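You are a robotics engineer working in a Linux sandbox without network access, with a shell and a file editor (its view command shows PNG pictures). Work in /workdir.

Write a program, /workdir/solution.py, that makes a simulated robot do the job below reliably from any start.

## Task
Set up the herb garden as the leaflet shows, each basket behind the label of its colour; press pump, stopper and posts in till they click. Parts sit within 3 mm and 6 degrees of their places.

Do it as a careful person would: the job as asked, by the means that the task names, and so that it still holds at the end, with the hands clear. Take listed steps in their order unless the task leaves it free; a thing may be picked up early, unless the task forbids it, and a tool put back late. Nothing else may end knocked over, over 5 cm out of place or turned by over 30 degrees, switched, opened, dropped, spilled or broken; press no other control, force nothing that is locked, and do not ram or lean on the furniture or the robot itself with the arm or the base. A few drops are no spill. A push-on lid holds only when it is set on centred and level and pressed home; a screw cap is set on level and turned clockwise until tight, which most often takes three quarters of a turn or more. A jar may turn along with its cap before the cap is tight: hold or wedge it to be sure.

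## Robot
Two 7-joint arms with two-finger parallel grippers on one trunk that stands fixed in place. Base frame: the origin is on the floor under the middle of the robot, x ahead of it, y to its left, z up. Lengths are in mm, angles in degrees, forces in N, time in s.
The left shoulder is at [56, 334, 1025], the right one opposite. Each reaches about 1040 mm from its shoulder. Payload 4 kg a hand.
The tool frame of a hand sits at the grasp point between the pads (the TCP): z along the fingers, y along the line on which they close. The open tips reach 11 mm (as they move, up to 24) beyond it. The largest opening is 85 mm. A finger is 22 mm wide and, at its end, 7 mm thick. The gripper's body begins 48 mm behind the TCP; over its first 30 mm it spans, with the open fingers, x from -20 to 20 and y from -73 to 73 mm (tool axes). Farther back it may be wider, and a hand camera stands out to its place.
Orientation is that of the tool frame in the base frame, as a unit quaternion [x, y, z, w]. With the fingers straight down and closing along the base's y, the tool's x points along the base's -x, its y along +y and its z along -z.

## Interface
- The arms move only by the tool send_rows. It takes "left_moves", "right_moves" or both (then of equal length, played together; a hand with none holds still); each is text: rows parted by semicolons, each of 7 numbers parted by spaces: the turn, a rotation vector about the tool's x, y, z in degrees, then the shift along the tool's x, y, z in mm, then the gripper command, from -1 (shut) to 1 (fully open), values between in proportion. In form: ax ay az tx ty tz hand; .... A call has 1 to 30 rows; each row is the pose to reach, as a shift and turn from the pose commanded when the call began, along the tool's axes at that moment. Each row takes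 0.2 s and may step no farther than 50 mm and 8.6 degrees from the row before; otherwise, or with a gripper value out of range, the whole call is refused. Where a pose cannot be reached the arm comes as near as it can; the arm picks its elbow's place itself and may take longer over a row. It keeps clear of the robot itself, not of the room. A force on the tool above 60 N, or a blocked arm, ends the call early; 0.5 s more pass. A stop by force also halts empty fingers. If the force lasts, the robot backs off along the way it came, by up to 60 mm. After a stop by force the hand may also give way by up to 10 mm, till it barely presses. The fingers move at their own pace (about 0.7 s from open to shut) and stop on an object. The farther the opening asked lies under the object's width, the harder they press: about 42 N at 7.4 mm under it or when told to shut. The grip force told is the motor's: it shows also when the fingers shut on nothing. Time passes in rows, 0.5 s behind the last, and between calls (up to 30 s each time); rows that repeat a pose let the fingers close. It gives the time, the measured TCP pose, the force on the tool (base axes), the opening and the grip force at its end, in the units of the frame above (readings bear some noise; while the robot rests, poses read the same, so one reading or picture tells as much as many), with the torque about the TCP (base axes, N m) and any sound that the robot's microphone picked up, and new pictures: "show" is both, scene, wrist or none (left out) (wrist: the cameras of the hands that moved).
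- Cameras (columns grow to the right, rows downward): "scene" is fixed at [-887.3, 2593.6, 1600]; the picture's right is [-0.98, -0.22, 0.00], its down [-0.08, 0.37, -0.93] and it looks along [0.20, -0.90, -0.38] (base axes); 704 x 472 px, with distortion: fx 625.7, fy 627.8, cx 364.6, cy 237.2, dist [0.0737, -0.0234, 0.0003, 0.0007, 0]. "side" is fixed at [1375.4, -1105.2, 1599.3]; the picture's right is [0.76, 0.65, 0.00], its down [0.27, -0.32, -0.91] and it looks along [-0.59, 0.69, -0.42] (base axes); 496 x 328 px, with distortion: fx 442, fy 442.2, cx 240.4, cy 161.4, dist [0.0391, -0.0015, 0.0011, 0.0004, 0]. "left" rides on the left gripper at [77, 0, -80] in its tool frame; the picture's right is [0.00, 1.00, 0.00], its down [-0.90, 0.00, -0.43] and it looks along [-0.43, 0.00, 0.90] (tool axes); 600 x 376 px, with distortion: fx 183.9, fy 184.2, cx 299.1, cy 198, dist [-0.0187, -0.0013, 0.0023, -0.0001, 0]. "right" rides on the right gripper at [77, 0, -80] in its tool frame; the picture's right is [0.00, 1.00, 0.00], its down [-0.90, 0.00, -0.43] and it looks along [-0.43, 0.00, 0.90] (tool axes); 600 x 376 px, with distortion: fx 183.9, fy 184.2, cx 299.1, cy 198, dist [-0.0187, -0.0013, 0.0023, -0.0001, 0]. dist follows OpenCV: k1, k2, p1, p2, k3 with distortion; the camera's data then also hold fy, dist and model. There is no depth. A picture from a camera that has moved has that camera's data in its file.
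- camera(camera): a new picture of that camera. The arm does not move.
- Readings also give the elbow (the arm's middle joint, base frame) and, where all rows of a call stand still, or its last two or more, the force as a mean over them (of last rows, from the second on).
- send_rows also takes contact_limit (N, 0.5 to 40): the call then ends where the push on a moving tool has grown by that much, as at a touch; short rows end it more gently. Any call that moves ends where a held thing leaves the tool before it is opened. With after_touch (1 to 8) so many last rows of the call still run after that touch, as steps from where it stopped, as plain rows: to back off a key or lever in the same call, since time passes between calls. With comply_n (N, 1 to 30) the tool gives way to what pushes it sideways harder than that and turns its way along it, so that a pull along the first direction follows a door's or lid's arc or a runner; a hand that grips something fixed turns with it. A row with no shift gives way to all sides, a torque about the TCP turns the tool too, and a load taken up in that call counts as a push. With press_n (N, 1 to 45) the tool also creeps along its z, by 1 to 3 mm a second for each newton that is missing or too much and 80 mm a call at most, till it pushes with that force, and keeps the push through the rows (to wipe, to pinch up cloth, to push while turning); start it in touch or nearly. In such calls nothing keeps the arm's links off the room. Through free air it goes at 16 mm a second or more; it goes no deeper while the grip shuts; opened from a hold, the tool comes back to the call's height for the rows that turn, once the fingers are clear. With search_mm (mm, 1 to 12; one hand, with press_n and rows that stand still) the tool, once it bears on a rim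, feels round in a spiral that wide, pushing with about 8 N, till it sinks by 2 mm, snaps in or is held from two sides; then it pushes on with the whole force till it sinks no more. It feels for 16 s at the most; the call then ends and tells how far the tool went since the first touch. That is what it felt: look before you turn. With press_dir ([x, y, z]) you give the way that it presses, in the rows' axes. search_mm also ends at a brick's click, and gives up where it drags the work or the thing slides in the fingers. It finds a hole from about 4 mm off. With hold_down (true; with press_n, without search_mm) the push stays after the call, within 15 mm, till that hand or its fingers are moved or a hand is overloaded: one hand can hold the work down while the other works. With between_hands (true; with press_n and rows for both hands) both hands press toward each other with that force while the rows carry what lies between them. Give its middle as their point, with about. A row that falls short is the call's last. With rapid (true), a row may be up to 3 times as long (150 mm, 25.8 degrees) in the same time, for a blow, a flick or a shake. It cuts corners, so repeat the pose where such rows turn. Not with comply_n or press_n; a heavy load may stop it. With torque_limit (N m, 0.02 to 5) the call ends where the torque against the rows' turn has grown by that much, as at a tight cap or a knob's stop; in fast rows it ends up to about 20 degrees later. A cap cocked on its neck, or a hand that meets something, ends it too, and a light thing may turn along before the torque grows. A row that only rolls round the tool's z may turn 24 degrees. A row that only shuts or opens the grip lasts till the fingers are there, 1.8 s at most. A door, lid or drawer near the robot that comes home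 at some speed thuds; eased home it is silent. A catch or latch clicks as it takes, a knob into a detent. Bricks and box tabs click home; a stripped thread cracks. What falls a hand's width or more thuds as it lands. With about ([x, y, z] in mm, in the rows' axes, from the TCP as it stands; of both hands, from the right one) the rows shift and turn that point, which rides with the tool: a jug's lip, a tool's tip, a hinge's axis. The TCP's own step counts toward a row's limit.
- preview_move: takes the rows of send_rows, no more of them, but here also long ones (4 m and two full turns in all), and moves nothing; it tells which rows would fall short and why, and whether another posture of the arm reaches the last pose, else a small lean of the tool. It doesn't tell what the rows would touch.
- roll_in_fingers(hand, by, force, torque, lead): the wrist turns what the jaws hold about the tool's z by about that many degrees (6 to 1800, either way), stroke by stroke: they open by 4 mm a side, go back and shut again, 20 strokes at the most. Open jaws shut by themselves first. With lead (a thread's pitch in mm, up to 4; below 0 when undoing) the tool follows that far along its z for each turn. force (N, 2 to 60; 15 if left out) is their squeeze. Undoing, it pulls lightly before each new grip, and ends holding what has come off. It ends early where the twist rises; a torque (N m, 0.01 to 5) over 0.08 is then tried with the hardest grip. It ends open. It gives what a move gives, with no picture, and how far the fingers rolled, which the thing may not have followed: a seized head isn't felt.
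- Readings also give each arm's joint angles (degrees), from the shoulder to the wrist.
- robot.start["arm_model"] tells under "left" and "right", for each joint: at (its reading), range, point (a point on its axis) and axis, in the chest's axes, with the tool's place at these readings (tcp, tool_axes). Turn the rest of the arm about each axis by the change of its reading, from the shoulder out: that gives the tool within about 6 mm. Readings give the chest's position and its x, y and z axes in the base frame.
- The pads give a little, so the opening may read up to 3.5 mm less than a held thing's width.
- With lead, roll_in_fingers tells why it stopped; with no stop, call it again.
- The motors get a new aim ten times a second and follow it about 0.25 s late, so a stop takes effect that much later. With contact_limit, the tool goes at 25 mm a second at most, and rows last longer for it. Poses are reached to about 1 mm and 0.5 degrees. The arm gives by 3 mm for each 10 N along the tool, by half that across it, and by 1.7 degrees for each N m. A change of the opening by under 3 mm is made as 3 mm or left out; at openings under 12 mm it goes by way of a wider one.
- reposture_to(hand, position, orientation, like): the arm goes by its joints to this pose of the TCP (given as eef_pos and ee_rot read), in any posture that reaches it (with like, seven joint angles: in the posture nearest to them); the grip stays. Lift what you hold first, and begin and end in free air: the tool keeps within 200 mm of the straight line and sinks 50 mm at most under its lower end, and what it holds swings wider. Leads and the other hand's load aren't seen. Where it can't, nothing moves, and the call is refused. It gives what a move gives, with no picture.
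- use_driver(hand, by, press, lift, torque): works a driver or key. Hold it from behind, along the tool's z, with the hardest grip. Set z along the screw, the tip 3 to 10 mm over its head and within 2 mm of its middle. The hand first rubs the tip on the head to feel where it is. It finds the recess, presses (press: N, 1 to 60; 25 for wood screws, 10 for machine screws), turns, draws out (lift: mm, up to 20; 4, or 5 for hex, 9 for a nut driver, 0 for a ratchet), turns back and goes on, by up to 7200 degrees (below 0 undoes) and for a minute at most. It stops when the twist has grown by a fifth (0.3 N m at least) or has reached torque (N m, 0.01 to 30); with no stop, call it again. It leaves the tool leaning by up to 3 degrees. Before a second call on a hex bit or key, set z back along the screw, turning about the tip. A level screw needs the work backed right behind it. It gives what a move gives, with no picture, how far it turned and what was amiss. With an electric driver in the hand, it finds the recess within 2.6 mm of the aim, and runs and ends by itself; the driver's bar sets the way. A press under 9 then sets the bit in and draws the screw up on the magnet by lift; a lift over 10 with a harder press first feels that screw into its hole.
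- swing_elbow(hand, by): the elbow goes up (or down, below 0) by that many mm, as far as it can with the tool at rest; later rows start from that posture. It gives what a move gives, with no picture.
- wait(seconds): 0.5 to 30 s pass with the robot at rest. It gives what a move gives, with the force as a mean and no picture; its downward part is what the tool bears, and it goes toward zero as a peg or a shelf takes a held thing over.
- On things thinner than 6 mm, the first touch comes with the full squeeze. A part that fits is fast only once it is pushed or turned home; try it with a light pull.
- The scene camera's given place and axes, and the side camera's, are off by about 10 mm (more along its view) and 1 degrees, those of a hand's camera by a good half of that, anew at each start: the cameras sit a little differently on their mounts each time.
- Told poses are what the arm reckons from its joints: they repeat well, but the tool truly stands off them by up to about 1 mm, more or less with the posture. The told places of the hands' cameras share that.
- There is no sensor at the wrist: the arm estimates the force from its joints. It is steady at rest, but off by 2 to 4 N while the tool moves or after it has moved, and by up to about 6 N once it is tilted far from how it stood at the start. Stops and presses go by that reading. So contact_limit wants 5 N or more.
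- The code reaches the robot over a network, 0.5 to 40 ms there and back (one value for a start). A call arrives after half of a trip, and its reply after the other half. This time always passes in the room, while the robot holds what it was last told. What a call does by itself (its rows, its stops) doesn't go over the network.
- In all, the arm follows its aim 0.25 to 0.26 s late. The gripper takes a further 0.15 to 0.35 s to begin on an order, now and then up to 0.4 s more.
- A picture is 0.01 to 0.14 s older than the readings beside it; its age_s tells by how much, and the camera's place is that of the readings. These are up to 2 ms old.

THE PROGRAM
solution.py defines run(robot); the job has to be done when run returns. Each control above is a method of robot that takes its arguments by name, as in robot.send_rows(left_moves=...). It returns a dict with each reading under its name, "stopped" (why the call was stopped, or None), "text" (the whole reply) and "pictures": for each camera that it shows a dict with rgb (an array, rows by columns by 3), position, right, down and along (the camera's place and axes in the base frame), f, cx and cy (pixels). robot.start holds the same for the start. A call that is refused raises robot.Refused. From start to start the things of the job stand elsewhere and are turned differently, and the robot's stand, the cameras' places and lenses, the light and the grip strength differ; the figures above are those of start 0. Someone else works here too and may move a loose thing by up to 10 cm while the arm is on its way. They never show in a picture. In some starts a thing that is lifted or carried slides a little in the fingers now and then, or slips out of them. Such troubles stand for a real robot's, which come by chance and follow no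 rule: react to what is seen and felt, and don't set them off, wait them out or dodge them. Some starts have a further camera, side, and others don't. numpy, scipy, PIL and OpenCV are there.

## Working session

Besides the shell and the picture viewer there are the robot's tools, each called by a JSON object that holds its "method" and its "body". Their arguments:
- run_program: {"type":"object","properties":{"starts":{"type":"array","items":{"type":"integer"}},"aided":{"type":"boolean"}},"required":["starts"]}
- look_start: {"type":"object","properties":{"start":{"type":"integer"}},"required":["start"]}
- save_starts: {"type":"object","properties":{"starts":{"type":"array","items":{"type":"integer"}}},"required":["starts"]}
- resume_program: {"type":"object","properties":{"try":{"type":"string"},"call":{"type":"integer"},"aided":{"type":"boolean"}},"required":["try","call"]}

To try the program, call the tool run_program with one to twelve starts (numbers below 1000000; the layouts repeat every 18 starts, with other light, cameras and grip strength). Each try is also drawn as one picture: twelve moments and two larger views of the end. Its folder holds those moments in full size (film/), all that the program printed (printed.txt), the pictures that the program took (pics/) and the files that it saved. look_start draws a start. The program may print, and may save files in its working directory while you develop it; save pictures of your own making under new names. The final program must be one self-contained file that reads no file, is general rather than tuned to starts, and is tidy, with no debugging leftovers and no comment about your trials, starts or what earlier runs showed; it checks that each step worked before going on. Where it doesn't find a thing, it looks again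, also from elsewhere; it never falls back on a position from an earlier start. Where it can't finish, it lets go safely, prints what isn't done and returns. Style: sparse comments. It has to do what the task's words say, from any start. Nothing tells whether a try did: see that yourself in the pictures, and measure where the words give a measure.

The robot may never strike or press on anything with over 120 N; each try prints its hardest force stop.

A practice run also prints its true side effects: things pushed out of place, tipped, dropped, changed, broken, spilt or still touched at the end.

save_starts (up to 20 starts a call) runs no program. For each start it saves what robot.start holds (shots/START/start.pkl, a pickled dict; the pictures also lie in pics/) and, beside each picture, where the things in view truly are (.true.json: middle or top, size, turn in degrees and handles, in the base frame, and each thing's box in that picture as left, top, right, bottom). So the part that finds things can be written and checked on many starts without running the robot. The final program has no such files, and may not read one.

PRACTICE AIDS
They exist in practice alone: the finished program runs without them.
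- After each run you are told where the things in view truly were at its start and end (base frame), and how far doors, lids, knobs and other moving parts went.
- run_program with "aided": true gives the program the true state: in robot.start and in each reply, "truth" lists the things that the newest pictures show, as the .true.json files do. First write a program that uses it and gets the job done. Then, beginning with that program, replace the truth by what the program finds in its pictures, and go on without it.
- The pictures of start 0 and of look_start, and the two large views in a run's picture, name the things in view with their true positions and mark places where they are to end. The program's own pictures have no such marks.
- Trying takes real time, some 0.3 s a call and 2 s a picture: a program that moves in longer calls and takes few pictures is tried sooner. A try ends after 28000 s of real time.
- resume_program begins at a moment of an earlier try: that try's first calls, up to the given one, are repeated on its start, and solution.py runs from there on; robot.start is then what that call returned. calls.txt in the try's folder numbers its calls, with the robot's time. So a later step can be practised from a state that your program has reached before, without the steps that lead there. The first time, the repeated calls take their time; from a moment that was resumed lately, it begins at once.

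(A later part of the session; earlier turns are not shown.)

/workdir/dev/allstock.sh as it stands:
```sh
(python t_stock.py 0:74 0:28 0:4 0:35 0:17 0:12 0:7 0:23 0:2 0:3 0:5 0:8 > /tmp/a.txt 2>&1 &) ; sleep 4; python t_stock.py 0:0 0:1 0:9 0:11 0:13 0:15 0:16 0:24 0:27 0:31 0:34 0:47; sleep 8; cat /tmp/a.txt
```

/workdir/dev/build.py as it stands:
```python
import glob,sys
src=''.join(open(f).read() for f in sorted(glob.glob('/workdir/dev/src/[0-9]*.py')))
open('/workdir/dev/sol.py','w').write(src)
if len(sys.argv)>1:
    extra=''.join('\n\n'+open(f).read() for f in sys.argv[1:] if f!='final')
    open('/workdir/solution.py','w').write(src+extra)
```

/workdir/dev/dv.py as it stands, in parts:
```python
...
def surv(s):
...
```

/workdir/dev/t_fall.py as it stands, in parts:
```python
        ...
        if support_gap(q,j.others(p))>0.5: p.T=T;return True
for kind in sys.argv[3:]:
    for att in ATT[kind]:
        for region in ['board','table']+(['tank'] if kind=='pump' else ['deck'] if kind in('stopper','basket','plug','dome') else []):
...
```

```bash
cd /workdir; for f in runs/0{29,30,32,33}_*/; do for g in log.txt printed.txt; do [ -f $f$g ] && grep -h -B3 -A4 "left the tool" $f$g | grep "picked\|left the tool\|INSPECT\|inhand" | cut -c1-170 | sed "s|^|${f:5:11} |"; done; done; sed -n '8,26p' runs/033_start47/log.txt | cut -c1-180
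```

```text
029_start35 [64 p18 188s] INSPECT pump left [596.9 239.3 744.3] err[-1.1  1.3 -0.7] tilt 90/90 yaw -46.8/133 pump 0.74/165
029_start35 [72 p20 205s]   picked c27 tilt-30 tw41 d659 STAGE w 40.0/40.0 f 31.3 [ -9  69 -20  54  -2  81 -44] pump 0.64/119 TRUE[ 0.3  1.1 -0.9] tilt 90/90
029_start35 [74 p20 215s]    stop stopped in row 24 (left hand): the held thing left the tool; the commanded pose is now the measured one heard None
029_start7/ [402 p87 835s] INSPECT dome left [564.7   0.6 746.6] err[-0.3 -0.4 -0.4] tilt 0/0 dome 0.71/202
029_start7/ [416 p88 862s]    stop stopped in row 1 (left hand): the held thing left the tool; the commanded pose is now the measured one heard None
029_start7/ [418 p89 866s]   picked c11 tilt9 tw3 d553 last w 43.6/44.6 f 3.6 [ 23  53 -18  84  26  37 -23] dome 0.53/162 TRUE[-0.1  0.5 -0.6] tilt 0/0
029_start7/ [421 p90 874s]   inhand [-0.2 -0.  -0.2] [-0.  -0.1 -0. ] dome 0.50/181 TRUE[ 0.3  0.1 -0.8] tilt 0/0
032_start12 [139 p37 304s] INSPECT deck left [764.2 283.  747.1] err[-0.8 -1.   1.1] tilt 0/0 yaw -117.2/-117 deck 0.64/1058
032_start12 [149 p39 323s]   picked c18 tilt40 tw-30 d553 last w 50.0/50.0 f 43.9 [-20  62 -31  83  24   6  17] deck 0.00/0 TRUE[ 0.3 -0.7  0.4] tilt 0/0
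032_start12 [151 p39 327s]    stop stopped in row 6 (left hand): the held thing left the tool; the commanded pose is now the measured one heard None
032_start12 [195 p52 396s] INSPECT deck left [762.8 282.3 746.8] err[-1.2 -0.7  0.8] tilt 0/0 yaw -117.6/-117 deck 0.64/1056
032_start12 [468 p107 889s]    stop stopped in row 1 (right hand): the held thing left the tool; the commanded pose is now the measured one heard None
032_start12 [470 p108 892s]   picked c12 tilt20 tw-36 d434 last w 43.6/44.6 f 7.2 [ 17  44  16 110   3  11 -40] dome 0.72/118 TRUE[ 0.3 -0.8  0.5] tilt 0/0
032_start12 [473 p109 905s]   inhand [ 0.1 -0.1  0.2] [-0.   0.1 -0. ] dome 0.74/222 TRUE[ 1.4 -0.1  1.6] tilt 1/1
032_start12 [540 p121 1015s]    stop stopped in row 1 (right hand): the held thing left the tool; the commanded pose is now the measured one heard None
032_start12 [546 p122 1022s]   picked c13 tilt9 tw-28 d622 last w 43.6/44.6 f 3.2 [-14  60   2  66   4  46 -31] dome 0.75/190 TRUE[ 0.9 -1.1  0.5] tilt 0/0
032_start12 [550 p123 1033s]   inhand [ 0.3 -0.   0.1] [0.1 0.3 0. ] dome 0.64/173 TRUE[1.9 0.1 0.6] tilt 0/1
032_start12 [628 p137 1205s] INSPECT bar right [538.3 241.3 740. ] err[-0.7 -0.7 -0. ] tilt 0/0 yaw -99.1/81 bar 0.88/1197
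032_start12 [636 p139 1219s]   picked c15 tilt39 tw41 d584 last w 43.9/44.0 f 43.5 [ 20  69 -40  76  26  14  30] bar 0.81/522 TRUE[0.7 0.6 0.9] tilt 0/0
032_start12 [638 p139 1226s]    stop stopped in row 15 (right hand): the held thing left the tool; the commanded pose is now the measured one heard thud
032_start12 [681 p152 1289s] INSPECT bar right [602.5 146.2 740.6] err[-0.5 -0.8  0.6] tilt 0/0 yaw -93.9/86 bar 0.88/1247
032_start15 [443 p98 930s]   picked c14 tilt11 tw-33 d671 last w 43.9/44.6 f 3.3 [-17  66  -1  50  -4  54 -32] dome 0.85/133 TRUE[-0.6 -1.4  0.1] tilt 17/16
032_start15 [445 p98 933s]    stop stopped in row 1 (right hand): the held thing left the tool; the commanded pose is now the measured one heard None
032_start15 [506 p116 1014s] INSPECT dome right [ 756.1 -519.3  740.2] err[-0.9 -1.3 -0.8] tilt 15/17 dome 0.72/219
032_start28 [464 p98 945s]   picked c12 tilt19 tw-21 d434 last w 43.6/44.6 f 6.4 [  8  43   5 110  21   8 -41] dome 0.74/108 TRUE[ 0.5  1.8 -0.4] tilt 0/0
032_start28 [466 p98 953s]    stop stopped in row 15 (right hand): the held thing left the tool; the commanded pose is now the measured one heard None
032_start28 [527 p116 1080s] INSPECT dome right [641.9 -90.4 747.4] err[-0.1  1.6  0.4] tilt 180/180 dome 0.57/230
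032_start28 [541 p117 1163s]    stop stopped in row 1 (right hand): the held thing left the tool; the commanded pose is now the measured one heard None
032_start28 [543 p118 1165s]   picked c40 tilt20 tw-8 d525 STAGE w 43.9/44.6 f 3.6 [ 29  50   8  92 -10  20   0] dome 0.74/104 TRUE[-0.1  1.5  0.3] tilt 180/180
032_start28 [546 p119 1170s]   inhand [-0. -0.  0.] [0.1 0.1 0. ] dome 0.74/149 TRUE[-1.4  1.4 -0.3] tilt 180/180
032_start28 [597 p126 1407s] INSPECT dome right [ 569.1 -130.3  753. ] err[0.1 4.7 6. ] tilt 165/0 dome 0.40/187
032_start28 [607 p127 1484s]    stop stopped in row 1 (right hand): the held thing left the tool; the commanded pose is now the measured one heard None
032_start28 [609 p128 1487s]   picked c40 tilt13 tw39 d481 STAGE w 44.6/44.6 f 3.2 [ 26  44   5 101  -4  22  44] dome 0.32/101 TRUE[-4.2  0.4  5.7] tilt 0/165
032_start28 [612 p129 1494s]   inhand [-0.4 -0.4 -0.3] [-0.1 -0.  -0. ] dome 0.28/149 TRUE[-3.4  1.4  5. ] tilt 15/180
033_start28 [485 p99 1055s]    stop stopped in row 1 (right hand): the held thing left the tool; the commanded pose is now the measured one heard None
033_start28 [486 p99 1060s]   picked c12 tilt20 tw-20 d433 last w 43.6/44.6 f 6.3 [  7  43   4 110  27   9 -46] dome 0.76/106
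033_start28 [489 p100 1070s]   inhand [ 0. -0. -0.] [0.  0.4 0. ] 0.70  TRUE[-0.3  1.3 -0.6] tilt 0/0
033_start47 [89 p22 303s] INSPECT pump right [ 580.9 -365.5  749.8] err[-0.1  1.5 -0.2] tilt 0/0 yaw -119.2/60 pump 0.70/179
033_start47 [96 p23 315s]   picked c12 tilt20 tw-31 d433 last w 40.0/40.0 f 32.9 [ 10  42  11 111  16  10 -46] pump 0.77/94
033_start47 [98 p23 318s]    stop stopped in row 6 (right hand): the held thing left the tool; the commanded pose is now the measured one heard None
033_start47 [161 p41 420s] INSPECT pump right [ 607.  -378.   744.5] err[-0.   1.  -0.5] tilt 90/90 yaw -142.5/38 pump 0.73/172
033_start47 [505 p101 1122s] INSPECT dome left [ 517.4 -158.7  741.9] err[-1.6  0.3 -1.1] tilt 26/26 dome 0.67/266
033_start47 [511 p102 1140s]    stop stopped in row 1 (left hand): the held thing left the tool; the commanded pose is now the measured one heard None
033_start47 [516 p102 1149s]   picked c14 tilt45 tw47 d512 last w 44.4/44.6 f 3.3 [ 90  67  46  95  -3   4 -58] dome 0.74/174
033_start47 [519 p103 1157s]   inhand [-0.2  0.1 -0.2] [ 0.1 -0.1  0. ] 0.66  TRUE[ 1.6 -0.9 -0.7] tilt 2/0
[75 p20 279s]   over tilt68 tw34 d625 [ 84  81  41  68 -62 -19   4]
[77 p20 284s]    down left 2.7 xy [-0.1 -0.1] load [-1.8  1.6  3. ] w 40.0 
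[89 p22 303s] INSPECT pump right [ 580.9 -365.5  749.8] err[-0.1  1.5 -0.2] tilt 0/0 yaw -119.2/60 pump 0.70/179
[94 p23 311s]    down left -0.6 xy [-0.3  0.3] load [-0.4  0.   1.4] w 60.3 
[96 p23 315s]   picked c12 tilt20 tw-31 d433 last w 40.0/40.0 f 32.9 [ 10  42  11 111  16  10 -46] pump 0.77/94
[98 p23 318s]    stop stopped in row 6 (right hand): the held thing left the tool; the commanded pose is now the measured one heard None
[98 p23 318s] !! pump: it has left the fingers
[155 p39 393s] stock [] [] steps left 15 
[161 p41 420s] INSPECT pump right [ 607.  -378.   744.5] err[-0.   1.  -0.5] tilt 90/90 yaw -142.5/38 pump 0.73/172
[166 p42 442s]    down left -1.1 xy [-0.5 -0.3] load [1.3 0.1 1. ] w 59.9 
[168 p42 446s]   picked c34 tilt0 tw131 d553 STAGE w 40.0/40.0 f 32.9 [-14  52 -15  84  16  46 121] pump 0.76/95
[171 p43 454s]   inhand [-0.4 -0.  -0.3] [-0.  -0.7  0. ] 0.51  TRUE[-0.6  0.5 -0.3] tilt 90/90
[171 p43 454s]   over tilt0 tw63 d525 [-3 46  1 90 -1 44 65]
[174 p43 461s]    down left 4.0 xy [0.  0.1] load [-0.2 -0.4 -0.1] w 40.0 STOP
[183 p45 474s] INSPECT pump right [ 579.9 -363.8  744.5] err[-0.1  1.2 -0.5] tilt 90/90 yaw -209.9/-30 pump 0.74/163
[189 p46 485s]    down left 0.3 xy [ 0.3 -0.3] load [ 0.1  1.  -1.6] w 59.9 
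[191 p46 489s]   picked c22 tilt-50 tw-87 d474 last w 40.0/40.0 f 34.3 [-37  58  -6 102 -69  50 -27] pump 0.76/132
[195 p47 503s]   inhand [-0.5 -0.  -0.4] [ 0.   0.3 -0. ] 0.84  TRUE[ 0.5  1.2 -0.6] tilt 1/0
[195 p47 503s]   over tilt39 tw-27 d580 [ 46  56  36  79 -32  16  -5] tank 0.78/253 err[0.1 0.9 0.7] tilt 0/0 yaw -90.0/-90
```

```bash
cd /workdir/dev
python build.py hooks.py; sed -i "s/^for kind in sys.argv\[3:\]:/for kind in sys.argv[3:]:\n    kind,_,only=kind.partition(':')/; s/    for att in ATT\[kind\]:/    for att in ATT[kind][int(only or 0):]:/" t_fall.py; cp sol.py /tmp/sol_bg.py; (nice timeout 2400 python t_fall.py 1 8 stopper:2 plug:2 dome post deck bar > /tmp/fall.txt 2>&1 &); sleep 3
```

```text
(no output)
```

{"method": "run_program", "body": {"starts": [74,38,25,22,32,53], "aided": true}}

```text
start 74: the program ran to its end; ended at 758 s after 583 calls; force stops 0; side effects: none; picture: runs/035_start74/film.png
truly, at the start (base frame, mm): grow deck middle [740.0, 365.0, 746.0], turned -90.0 degrees; basil basket middle [757.0, -166.0, 756.0], turned -170.0 degrees; peat plug middle [863.0, 113.0, 743.0], turned 2.0 degrees; clear dome middle [582.0, 7.0, 747.0], turned 169.0 degrees; thyme basket middle [765.0, -247.0, 756.0], turned -90.0 degrees; peat plug middle [685.0, -175.0, 755.0], turned -90.0 degrees; clear dome middle [775.0, -384.0, 735.0], turned -16.0 degrees; dill basket middle [765.0, -103.0, 756.0], turned -90.0 degrees; peat plug middle [645.0, -365.0, 743.0], turned 162.0 degrees; clear dome middle [578.0, -293.0, 747.0], turned 134.0 degrees; light bar middle [567.0, 240.0, 740.0], turned -92.0 degrees; water pump middle [643.0, 441.0, 745.0], turned -147.0 degrees; filler stopper middle [640.0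, 365.0, 743.0], turned -90.0 degrees; lamp post middle [760.0, -313.0, 801.0], turned -90.0 degrees; lamp post middle [685.0, -313.0, 801.0], turned -90.0 degrees
truly, at the end (base frame, mm): grow deck middle [754.0, 84.0, 804.0], turned -90.0 degrees; basil basket middle [741.0, 148.0, 789.0], turned -160.0 degrees; peat plug middle [740.0, 20.0, 792.0], turned -12.0 degrees; clear dome middle [741.0, 148.0, 819.0], turned 170.0 degrees; thyme basket middle [741.0, 83.0, 789.0], turned -36.0 degrees; peat plug middle [742.0, 148.0, 792.0], turned -66.0 degrees; clear dome middle [741.0, 21.0, 819.0], turned -15.0 degrees; dill basket middle [741.0, 21.0, 789.0], turned -75.0 degrees; peat plug middle [741.0, 84.0, 792.0], turned 177.0 degrees; clear dome middle [740.0, 84.0, 819.0], turned 151.0 degrees; light bar middle [754.0, 85.0, 908.0], turned -90.0 degrees; water pump middle [777.0, 85.0, 756.0], turned 90.0 degrees; filler stopper middle [783.0, 20.0, 807.0], turned -105.0 degrees; lamp post middle [754.0, 204.0, 848.0], turned -39.0 degrees; lamp post middle [754.0, -34.0, 848.0], turned -69.0 degrees
583 The herb garden is set up.

start 38: the program ran to its end; ended at 881 s after 693 calls; force stops 0; side effects: none; picture: runs/035_start38/film.png
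truly, at the start (base frame, mm): grow deck middle [740.0, 365.0, 746.0], turned -90.0 degrees; basil basket middle [757.0, -166.0, 756.0], turned -170.0 degrees; peat plug middle [863.0, 113.0, 743.0], turned 2.0 degrees; clear dome middle [582.0, 7.0, 747.0], turned 169.0 degrees; thyme basket middle [765.0, -247.0, 756.0], turned -90.0 degrees; peat plug middle [685.0, -175.0, 755.0], turned -90.0 degrees; clear dome middle [775.0, -384.0, 735.0], turned -16.0 degrees; dill basket middle [765.0, -103.0, 756.0], turned -90.0 degrees; peat plug middle [645.0, -365.0, 743.0], turned 162.0 degrees; clear dome middle [578.0, -293.0, 747.0], turned 134.0 degrees; light bar middle [567.0, 240.0, 740.0], turned -92.0 degrees; water pump middle [643.0, 441.0, 745.0], turned -147.0 degrees; filler stopper middle [640.0, 365.0, 743.0], turned -90.0 degrees; lamp post middle [760.0, -313.0, 801.0], turned -90.0 degrees; lamp post middle [685.0, -313.0, 801.0], turned -90.0 degrees; garden board middle [670.0, 85.0, 735.0], turned -90.0 degrees
truly, at the end (base frame, mm): grow deck middle [755.0, 84.0, 804.0], turned -90.0 degrees; basil basket middle [742.0, 147.0, 789.0], turned -153.0 degrees; peat plug middle [742.0, 20.0, 792.0], turned -12.0 degrees; clear dome middle [742.0, 147.0, 819.0], turned 154.0 degrees; thyme basket middle [742.0, 83.0, 789.0], turned -31.0 degrees; peat plug middle [741.0, 148.0, 792.0], turned -60.0 degrees; clear dome middle [743.0, 21.0, 819.0], turned -17.0 degrees; dill basket middle [742.0, 20.0, 789.0], turned -131.0 degrees; peat plug middle [741.0, 83.0, 792.0], turned 175.0 degrees; clear dome middle [741.0, 84.0, 819.0], turned 149.0 degrees; light bar middle [754.0, 84.0, 908.0], turned -90.0 degrees; water pump middle [777.0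, 85.0, 756.0], turned 89.0 degrees; filler stopper middle [784.0, 20.0, 807.0], turned -97.0 degrees; lamp post middle [754.0, 204.0, 848.0], turned -38.0 degrees; lamp post middle [754.0, -34.0, 848.0], turned -60.0 degrees
210 basket: the yellow basket has gone
282 basket: it has left the fingers
693 The herb garden is set up.

start 25: the program ran to its end; ended at 865 s after 639 calls; force stops 0; side effects: none; picture: runs/035_start25/film.png
truly, at the start (base frame, mm): grow deck middle [742.0, 402.0, 746.0], turned 104.0 degrees; basil basket middle [765.0, -175.0, 756.0], turned -90.0 degrees; peat plug middle [834.0, -176.0, 730.0], turned 90.0 degrees; clear dome middle [565.0, 1.0, 747.0], turned 143.0 degrees; thyme basket middle [765.0, -247.0, 756.0], turned -90.0 degrees; peat plug middle [703.0, -95.0, 755.0], turned -57.0 degrees; clear dome middle [595.0, -195.0, 747.0], turned -90.0 degrees; dill basket middle [765.0, -103.0, 756.0], turned -90.0 degrees; peat plug middle [648.0, -333.0, 755.0], turned -17.0 degrees; clear dome middle [725.0, -375.0, 735.0], turned -134.0 degrees; light bar middle [570.0, 355.0, 740.0], turned -90.0 degrees; water pump middle [640.0, 280.0, 750.0], turned -90.0 degrees; filler stopper middle [631.0, 350.0, 743.0], turned 13.0 degrees; lamp post middle [760.0, -313.0, 801.0], turned -90.0 degrees; lamp post middle [685.0, -313.0, 801.0], turned -90.0 degrees; garden board middle [670.0, 85.0, 735.0], turned -90.0 degrees
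truly, at the end (base frame, mm): grow deck middle [754.0, 85.0, 804.0], turned -90.0 degrees; basil basket middle [741.0, 149.0, 789.0], turned -74.0 degrees; peat plug middle [741.0, 20.0, 792.0], turned 123.0 degrees; clear dome middle [740.0, 149.0, 819.0], turned 127.0 degrees; thyme basket middle [740.0, 86.0, 789.0], turned -30.0 degrees; peat plug middle [741.0, 149.0, 792.0], turned -40.0 degrees; clear dome middle [740.0, 86.0, 819.0], turned -75.0 degrees; dill basket middle [740.0, 21.0, 789.0], turned -75.0 degrees; peat plug middle [739.0, 85.0, 792.0], turned 1.0 degrees; clear dome middle [739.0, 20.0, 819.0], turned -148.0 degrees; light bar middle [754.0, 85.0, 908.0], turned 90.0 degrees; water pump middle [777.0, 85.0, 756.0], turned -90.0 degrees; filler stopper middle [783.0, 21.0, 807.0], turned -2.0 degrees; lamp post middle [754.0, 204.0, 848.0], turned -46.0 degrees; lamp post middle [754.0, -34.0, 848.0], turned -60.0 degrees
639 The herb garden is set up.

start 22: the program ran to its end; ended at 810 s after 610 calls; force stops 0; side effects: none; picture: runs/035_start22/film.png
truly, at the start (base frame, mm): grow deck middle [746.0, 436.0, 746.0], turned -101.0 degrees; basil basket middle [765.0, -125.0, 756.0], turned -90.0 degrees; peat plug middle [820.0, -138.0, 743.0], turned 43.0 degrees; clear dome middle [626.0, -97.0, 747.0], turned -89.0 degrees; thyme basket middle [765.0, -197.0, 756.0], turned -90.0 degrees; peat plug middle [691.0, -34.0, 755.0], turned -66.0 degrees; clear dome middle [575.0, -274.0, 747.0], turned -25.0 degrees; dill basket middle [765.0, -53.0, 756.0], turned -90.0 degrees; peat plug middle [654.0, -224.0, 755.0], turned 86.0 degrees; clear dome middle [734.0, -321.0, 735.0], turned 112.0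 degrees; light bar middle [539.0, 355.0, 740.0], turned -89.0 degrees; water pump middle [659.0, 257.0, 745.0], turned 3.0 degrees; filler stopper middle [610.0, 370.0, 743.0], turned -119.0 degrees; lamp post middle [760.0, -263.0, 801.0], turned -90.0 degrees; lamp post middle [685.0, -263.0, 801.0], turned -90.0 degrees; garden board middle [670.0, 135.0, 735.0], turned -90.0 degrees
truly, at the end (base frame, mm): grow deck middle [755.0, 134.0, 804.0], turned -90.0 degrees; basil basket middle [741.0, 198.0, 789.0], turned -73.0 degrees; peat plug middle [742.0, 70.0, 792.0], turned 73.0 degrees; clear dome middle [741.0, 198.0, 819.0], turned -104.0 degrees; thyme basket middle [742.0, 135.0, 789.0], turned -30.0 degrees; peat plug middle [742.0, 197.0, 793.0], turned -36.0 degrees; clear dome middle [743.0, 135.0, 819.0], turned -23.0 degrees; dill basket middle [742.0, 71.0, 789.0], turned -90.0 degrees; peat plug middle [742.0, 135.0, 792.0], turned 118.0 degrees; clear dome middle [742.0, 71.0, 819.0], turned 82.0 degrees; light bar middle [755.0, 135.0, 908.0], turned 90.0 degrees; water pump middle [777.0, 135.0, 756.0], turned 90.0 degrees; filler stopper middle [784.0, 70.0, 807.0], turned -133.0 degrees; lamp post middle [754.0, 16.0, 848.0], turned -60.0 degrees; lamp post middle [754.0, 254.0, 848.0], turned -45.0 degrees
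610 The herb garden is set up.

start 32: the program ran to its end; ended at 758 s after 575 calls; force stops 0; side effects: none; picture: runs/035_start32/film.png
truly, at the start (base frame, mm): grow deck middle [754.0, 439.0, 746.0], turned -11.0 degrees; basil basket middle [765.0, -175.0, 756.0], turned -90.0 degrees; peat plug middle [715.0, -142.0, 755.0], turned -74.0 degrees; clear dome middle [554.0, -200.0, 747.0], turned 7.0 degrees; thyme basket middle [765.0, -247.0, 756.0], turned -90.0 degrees; peat plug middle [855.0, -24.0, 743.0], turned 49.0 degrees; clear dome middle [722.0, -375.0, 735.0], turned -102.0 degrees; dill basket middle [765.0, -103.0, 756.0], turned -90.0 degrees; peat plug middle [635.0, -290.0, 755.0], turned -167.0 degrees; clear dome middle [632.0, -196.0, 747.0], turned 11.0 degrees; light bar middle [570.0, 355.0, 740.0], turned -90.0 degrees; water pump middle [566.0, 171.0, 745.0], turned -90.0 degrees; filler stopper middle [629.0, 328.0, 743.0], turned -161.0 degrees; lamp post middle [760.0, -313.0, 801.0], turned -90.0 degrees; lamp post middle [685.0, -313.0, 801.0], turned -90.0 degrees; garden board middle [670.0, 85.0, 735.0], turned -90.0 degrees
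truly, at the end (base frame, mm): grow deck middle [754.0, 85.0, 804.0], turned -90.0 degrees; basil basket middle [741.0, 149.0, 789.0], turned -75.0 degrees; peat plug middle [740.0, 149.0, 793.0], turned -59.0 degrees; clear dome middle [741.0, 148.0, 819.0], turned 9.0 degrees; thyme basket middle [739.0, 86.0, 789.0], turned -31.0 degrees; peat plug middle [741.0, 21.0, 792.0], turned 62.0 degrees; clear dome middle [740.0, 22.0, 819.0], turned -117.0 degrees; dill basket middle [741.0, 21.0, 789.0], turned -75.0 degrees; peat plug middle [738.0, 86.0, 793.0], turned -123.0 degrees; clear dome middle [739.0, 85.0, 819.0], turned 12.0 degrees; light bar middle [754.0, 84.0, 908.0], turned 90.0 degrees; water pump middle [777.0, 85.0, 756.0], turned 90.0 degrees; filler stopper middle [783.0, 21.0, 807.0], turned 169.0 degrees; lamp post middle [754.0, 204.0, 848.0], turned -45.0 degrees; lamp post middle [754.0, -34.0, 848.0], turned -60.0 degrees
575 The herb garden is set up.

start 53: the program ran to its end; ended at 1341 s after 933 calls; force stops 0; side effects: none; picture: runs/035_start53/film.png
truly, at the start (base frame, mm): grow deck middle [684.0, 394.0, 746.0], turned -35.0 degrees; basil basket middle [765.0, -225.0, 756.0], turned -90.0 degrees; peat plug middle [663.0, -111.0, 755.0], turned -150.0 degrees; clear dome middle [556.0, -146.0, 747.0], turned 108.0 degrees; thyme basket middle [787.0, -301.0, 756.0], turned -100.0 degrees; peat plug middle [852.0, -169.0, 743.0], turned 160.0 degrees; clear dome middle [626.0, -229.0, 747.0], turned 65.0 degrees; dill basket middle [765.0, -153.0, 756.0], turned -90.0 degrees; peat plug middle [615.0, -297.0, 755.0], turned 42.0 degrees; clear dome middle [625.0, -461.0, 735.0], turned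 -176.0 degrees; light bar middle [520.0, 215.0, 736.0], turned -91.0 degrees; water pump middle [598.0, 238.0, 745.0], turned 133.0 degrees; filler stopper middle [610.0, 151.0, 743.0], turned 96.0 degrees; lamp post middle [760.0, -363.0, 801.0], turned -90.0 degrees; lamp post middle [685.0, -363.0, 801.0], turned -90.0 degrees; garden board middle [670.0, 35.0, 735.0], turned -90.0 degrees
truly, at the end (base frame, mm): grow deck middle [755.0, 35.0, 804.0], turned -90.0 degrees; basil basket middle [742.0, 99.0, 789.0], turned -74.0 degrees; peat plug middle [743.0, 101.0, 792.0], turned -150.0 degrees; clear dome middle [743.0, 99.0, 819.0], turned 124.0 degrees; thyme basket middle [742.0, 35.0, 789.0], turned -25.0 degrees; peat plug middle [741.0, -30.0, 792.0], turned 160.0 degrees; clear dome middle [742.0, 36.0, 819.0], turned 95.0 degrees; dill basket middle [742.0, -30.0, 789.0], turned -90.0 degrees; peat plug middle [741.0, 36.0, 792.0], turned 60.0 degrees; clear dome middle [742.0, -29.0, 819.0], turned 144.0 degrees; light bar middle [779.0, 31.0, 888.0], turned -102.0 degrees; water pump middle [777.0, 35.0, 756.0], turned 90.0 degrees; filler stopper middle [784.0, -29.0, 807.0], turned 65.0 degrees; lamp post middle [754.0, 154.0, 848.0], turned -60.0 degrees; lamp post middle [754.0, -84.0, 848.0], turned -75.0 degrees
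665 bar: the bar is not in its place
731 bar: the fingers met something on their way to the bar
799 bar: the fingers met something on their way to the bar
873 bar: the fingers missed the bar
933 Not done: bar
```

```bash
cd /workdir; grep -n "INSPECT bar" runs/035_start53/log.txt | head -1; sed -n '/INSPECT bar/,$p' runs/035_start53/log.txt | cut -c1-200; cat /tmp/fall.txt
```

```text
183:[613 p106 1775s] INSPECT bar right [518.1 216.2 735.9] err[ 0.1  1.2 -0.1] tilt 22/23 yaw 89.7/-90 bar 0.78/1274
[613 p106 1775s] INSPECT bar right [518.1 216.2 735.9] err[ 0.1  1.2 -0.1] tilt 22/23 yaw 89.7/-90 bar 0.78/1274
[618 p107 1784s]    down left -0.3 xy [-0.2 -0.1] load [1.6 0.6 0.8] w 53.2 
[620 p107 1791s]   picked c21 tilt53 tw61 d491 last w 43.9/44.0 f 32.7 [ 37  61  -3  98  46 -36  12] bar 0.81/489
[623 p108 1802s]   inhand [-0.3 -0.1 -0.3] [-0.1 -0.3  0. ] 0.80  TRUE[-0.9 -0.2 -0.6] tilt 1/0
[623 p108 1802s]   over tilt50 tw80 d717 [ 11  68   6  27 125 -81 -92] tank 0.24/13 err[1.  1.1 0.9] tilt 0/0 yaw -90.0/-90
[625 p108 1809s]    down left 4.2 xy [-0.1  0.6] load [-2.  -0.2  5.9] w 43.9 
[635 p110 1826s]   CONFIRM bar False [-2.8  1.3 -0.3] mis 6.9 bar 0.76/1383 err[ 0.2  0.9 -0.4] tilt 1/0 yaw -89.8/-90
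[643 p112 1839s] INSPECT bar left [753.9  36.3 907.2] err[-1.1  0.3 -0.8] tilt 0/0 yaw -89.8/-90 bar 0.85/1383
[648 p113 1848s]    down left -0.4 xy [ 0.2 -0.1] load [-2.  -1.7  1.3] w 64.3 
[650 p113 1855s]   picked c16 tilt50 tw-85 d705 last w 43.9/44.0 f 32.3 [ -9  79 -74  33  23  73  74] bar 0.87/476
[653 p114 1860s]   inhand [-0.1 -0.  -0.1] [-0.1  0.   0.1] 0.81  TRUE[ 0.9 -0.4 -0.2] tilt 0/0
[653 p114 1860s]   over tilt49 tw-87 d715 [ -5  78 -74  24  22  81  76] tank 0.68/6 err[3.4 0.9 0.3] tilt 0/0 yaw -91.4/-90
[656 p114 1872s]    down left 11.6 xy [-0.2  0. ] load [ 1.5 -0.6  1.7] w 43.9 STOP
[665 p116 1887s] !! bar: the bar is not in its place
[704 p128 1930s]    preview  fall short: row 2, 3, 4, 5, 6, 7, 8 (row 2: joint 7 at its end (1 is at the shoulder); short by 8.0 mm and 1.0 degrees; another posture of the arm reaches the last pose)
[706 p128 1941s]    reposture right [ 21.  30. -35.  90.  35.  55. -84.] -> [ 19.  19. -25.  86.  39.  70. -84.] 
[718 p132 1968s] stock [] [] steps left 1 
[724 p134 1986s] INSPECT bar right [758.8  36.3 915.9] err[ 0.8  1.3 -0.1] tilt 5/5 yaw -91.5/-92 bar 0.52/1395
[731 p135 2011s]    down left 33.5 xy [-0.5  0.9] load [-1.2  1.6 -0.9] w 37.2 STOP
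[731 p135 2011s] !! bar: the fingers met something on their way to the bar
[785 p151 2092s] stock [] [] steps left 1 
[791 p153 2104s] INSPECT bar right [760.8  36.1 915.9] err[ 0.8  1.1 -0.1] tilt 10/10 yaw -92.7/-93 bar 0.43/1395
[799 p154 2136s]    down left 29.9 xy [-0.4 -0.4] load [ 0.7 -1.  -1.3] w 37.6 STOP
[799 p154 2136s] !! bar: the fingers met something on their way to the bar
[843 p166 2194s]    preview l short: row 1, 2, 3, 4, 5, 6, 7, 8 (row 1: joint 7 at its end (1 is at the shoulder); short by 18.0 mm and 3.0 degrees; another posture of the arm reaches the last pose)
[845 p166 2210s]    reposture right [ 21.  30. -35.  90.  35.  55. -84.] -> [ 18.  20. -26.  86.  40.  70. -84.] 
[857 p170 2230s] stock [] [] steps left 1 
[863 p172 2241s] INSPECT bar right [764.8  35.  915.8] err[0.8 1.  0.8] tilt 10/10 yaw -94.5/-95 bar 0.44/1388
[871 p173 2274s]    down left 2.5 xy [1.  0.8] load [ 0.  -2.  -3.5] w 35.5 
[873 p173 2279s] !! bar: the fingers missed the bar
[917 p185 2328s]    preview  fall short: row 2, 3, 4, 5, 6, 7, 8 (row 2: joint 7 at its end (1 is at the shoulder); short by 8.0 mm and 2.0 degrees; another posture of the arm reaches the last pose)
[919 p185 2340s]    reposture right [ 21.  30. -35.  90.  35.  55. -84.] -> [ 17.  20. -27.  86.  40.  71. -84.] 
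[931 p189 2369s] stock ['bar LOST'] [] steps left 1 
[933 p189 2386s] !! Not done: bar
[933 p189 2386s] end cpu 264 rss 461
stopper (0, 117) board 2 (X1 678,-143 y-88) 2 (room1 576,268 y-88) 2 3 2 2
stopper (0, 117) table (X1 850,145 y83) 3 (X1 847,22 y179) (X1 840,18 y-136) 2 2 2 3
stopper (0, 117) deck 2 2 2 3 2 2 3 2
stopper (0, 180) board 3 3 3 3 3 3 3 3
stopper (0, 180) table 3 (X1 859,-9 y35) 3 3 3 3 3 3
stopper (0, 180) deck 3 3 3 3 3 3 3 3
plug (0, 180) board 2 2 2 2 2 2 2 2
plug (0, 180) table (room1 646,-442 y16) (X1 824,-263 y155) (room1 834,-393 y72) 2 2 (X1 823,-38 y-156) 2 2
plug (0, 180) deck 2 2 2 2 2 2 2 2
dome (0, 0) board 1 1 1 1 1 1 1 1
dome (0, 0) table 1 1 1 1 1 1 1 1
dome (0, 0) deck 1 1 1 1 1 1 1 1
```

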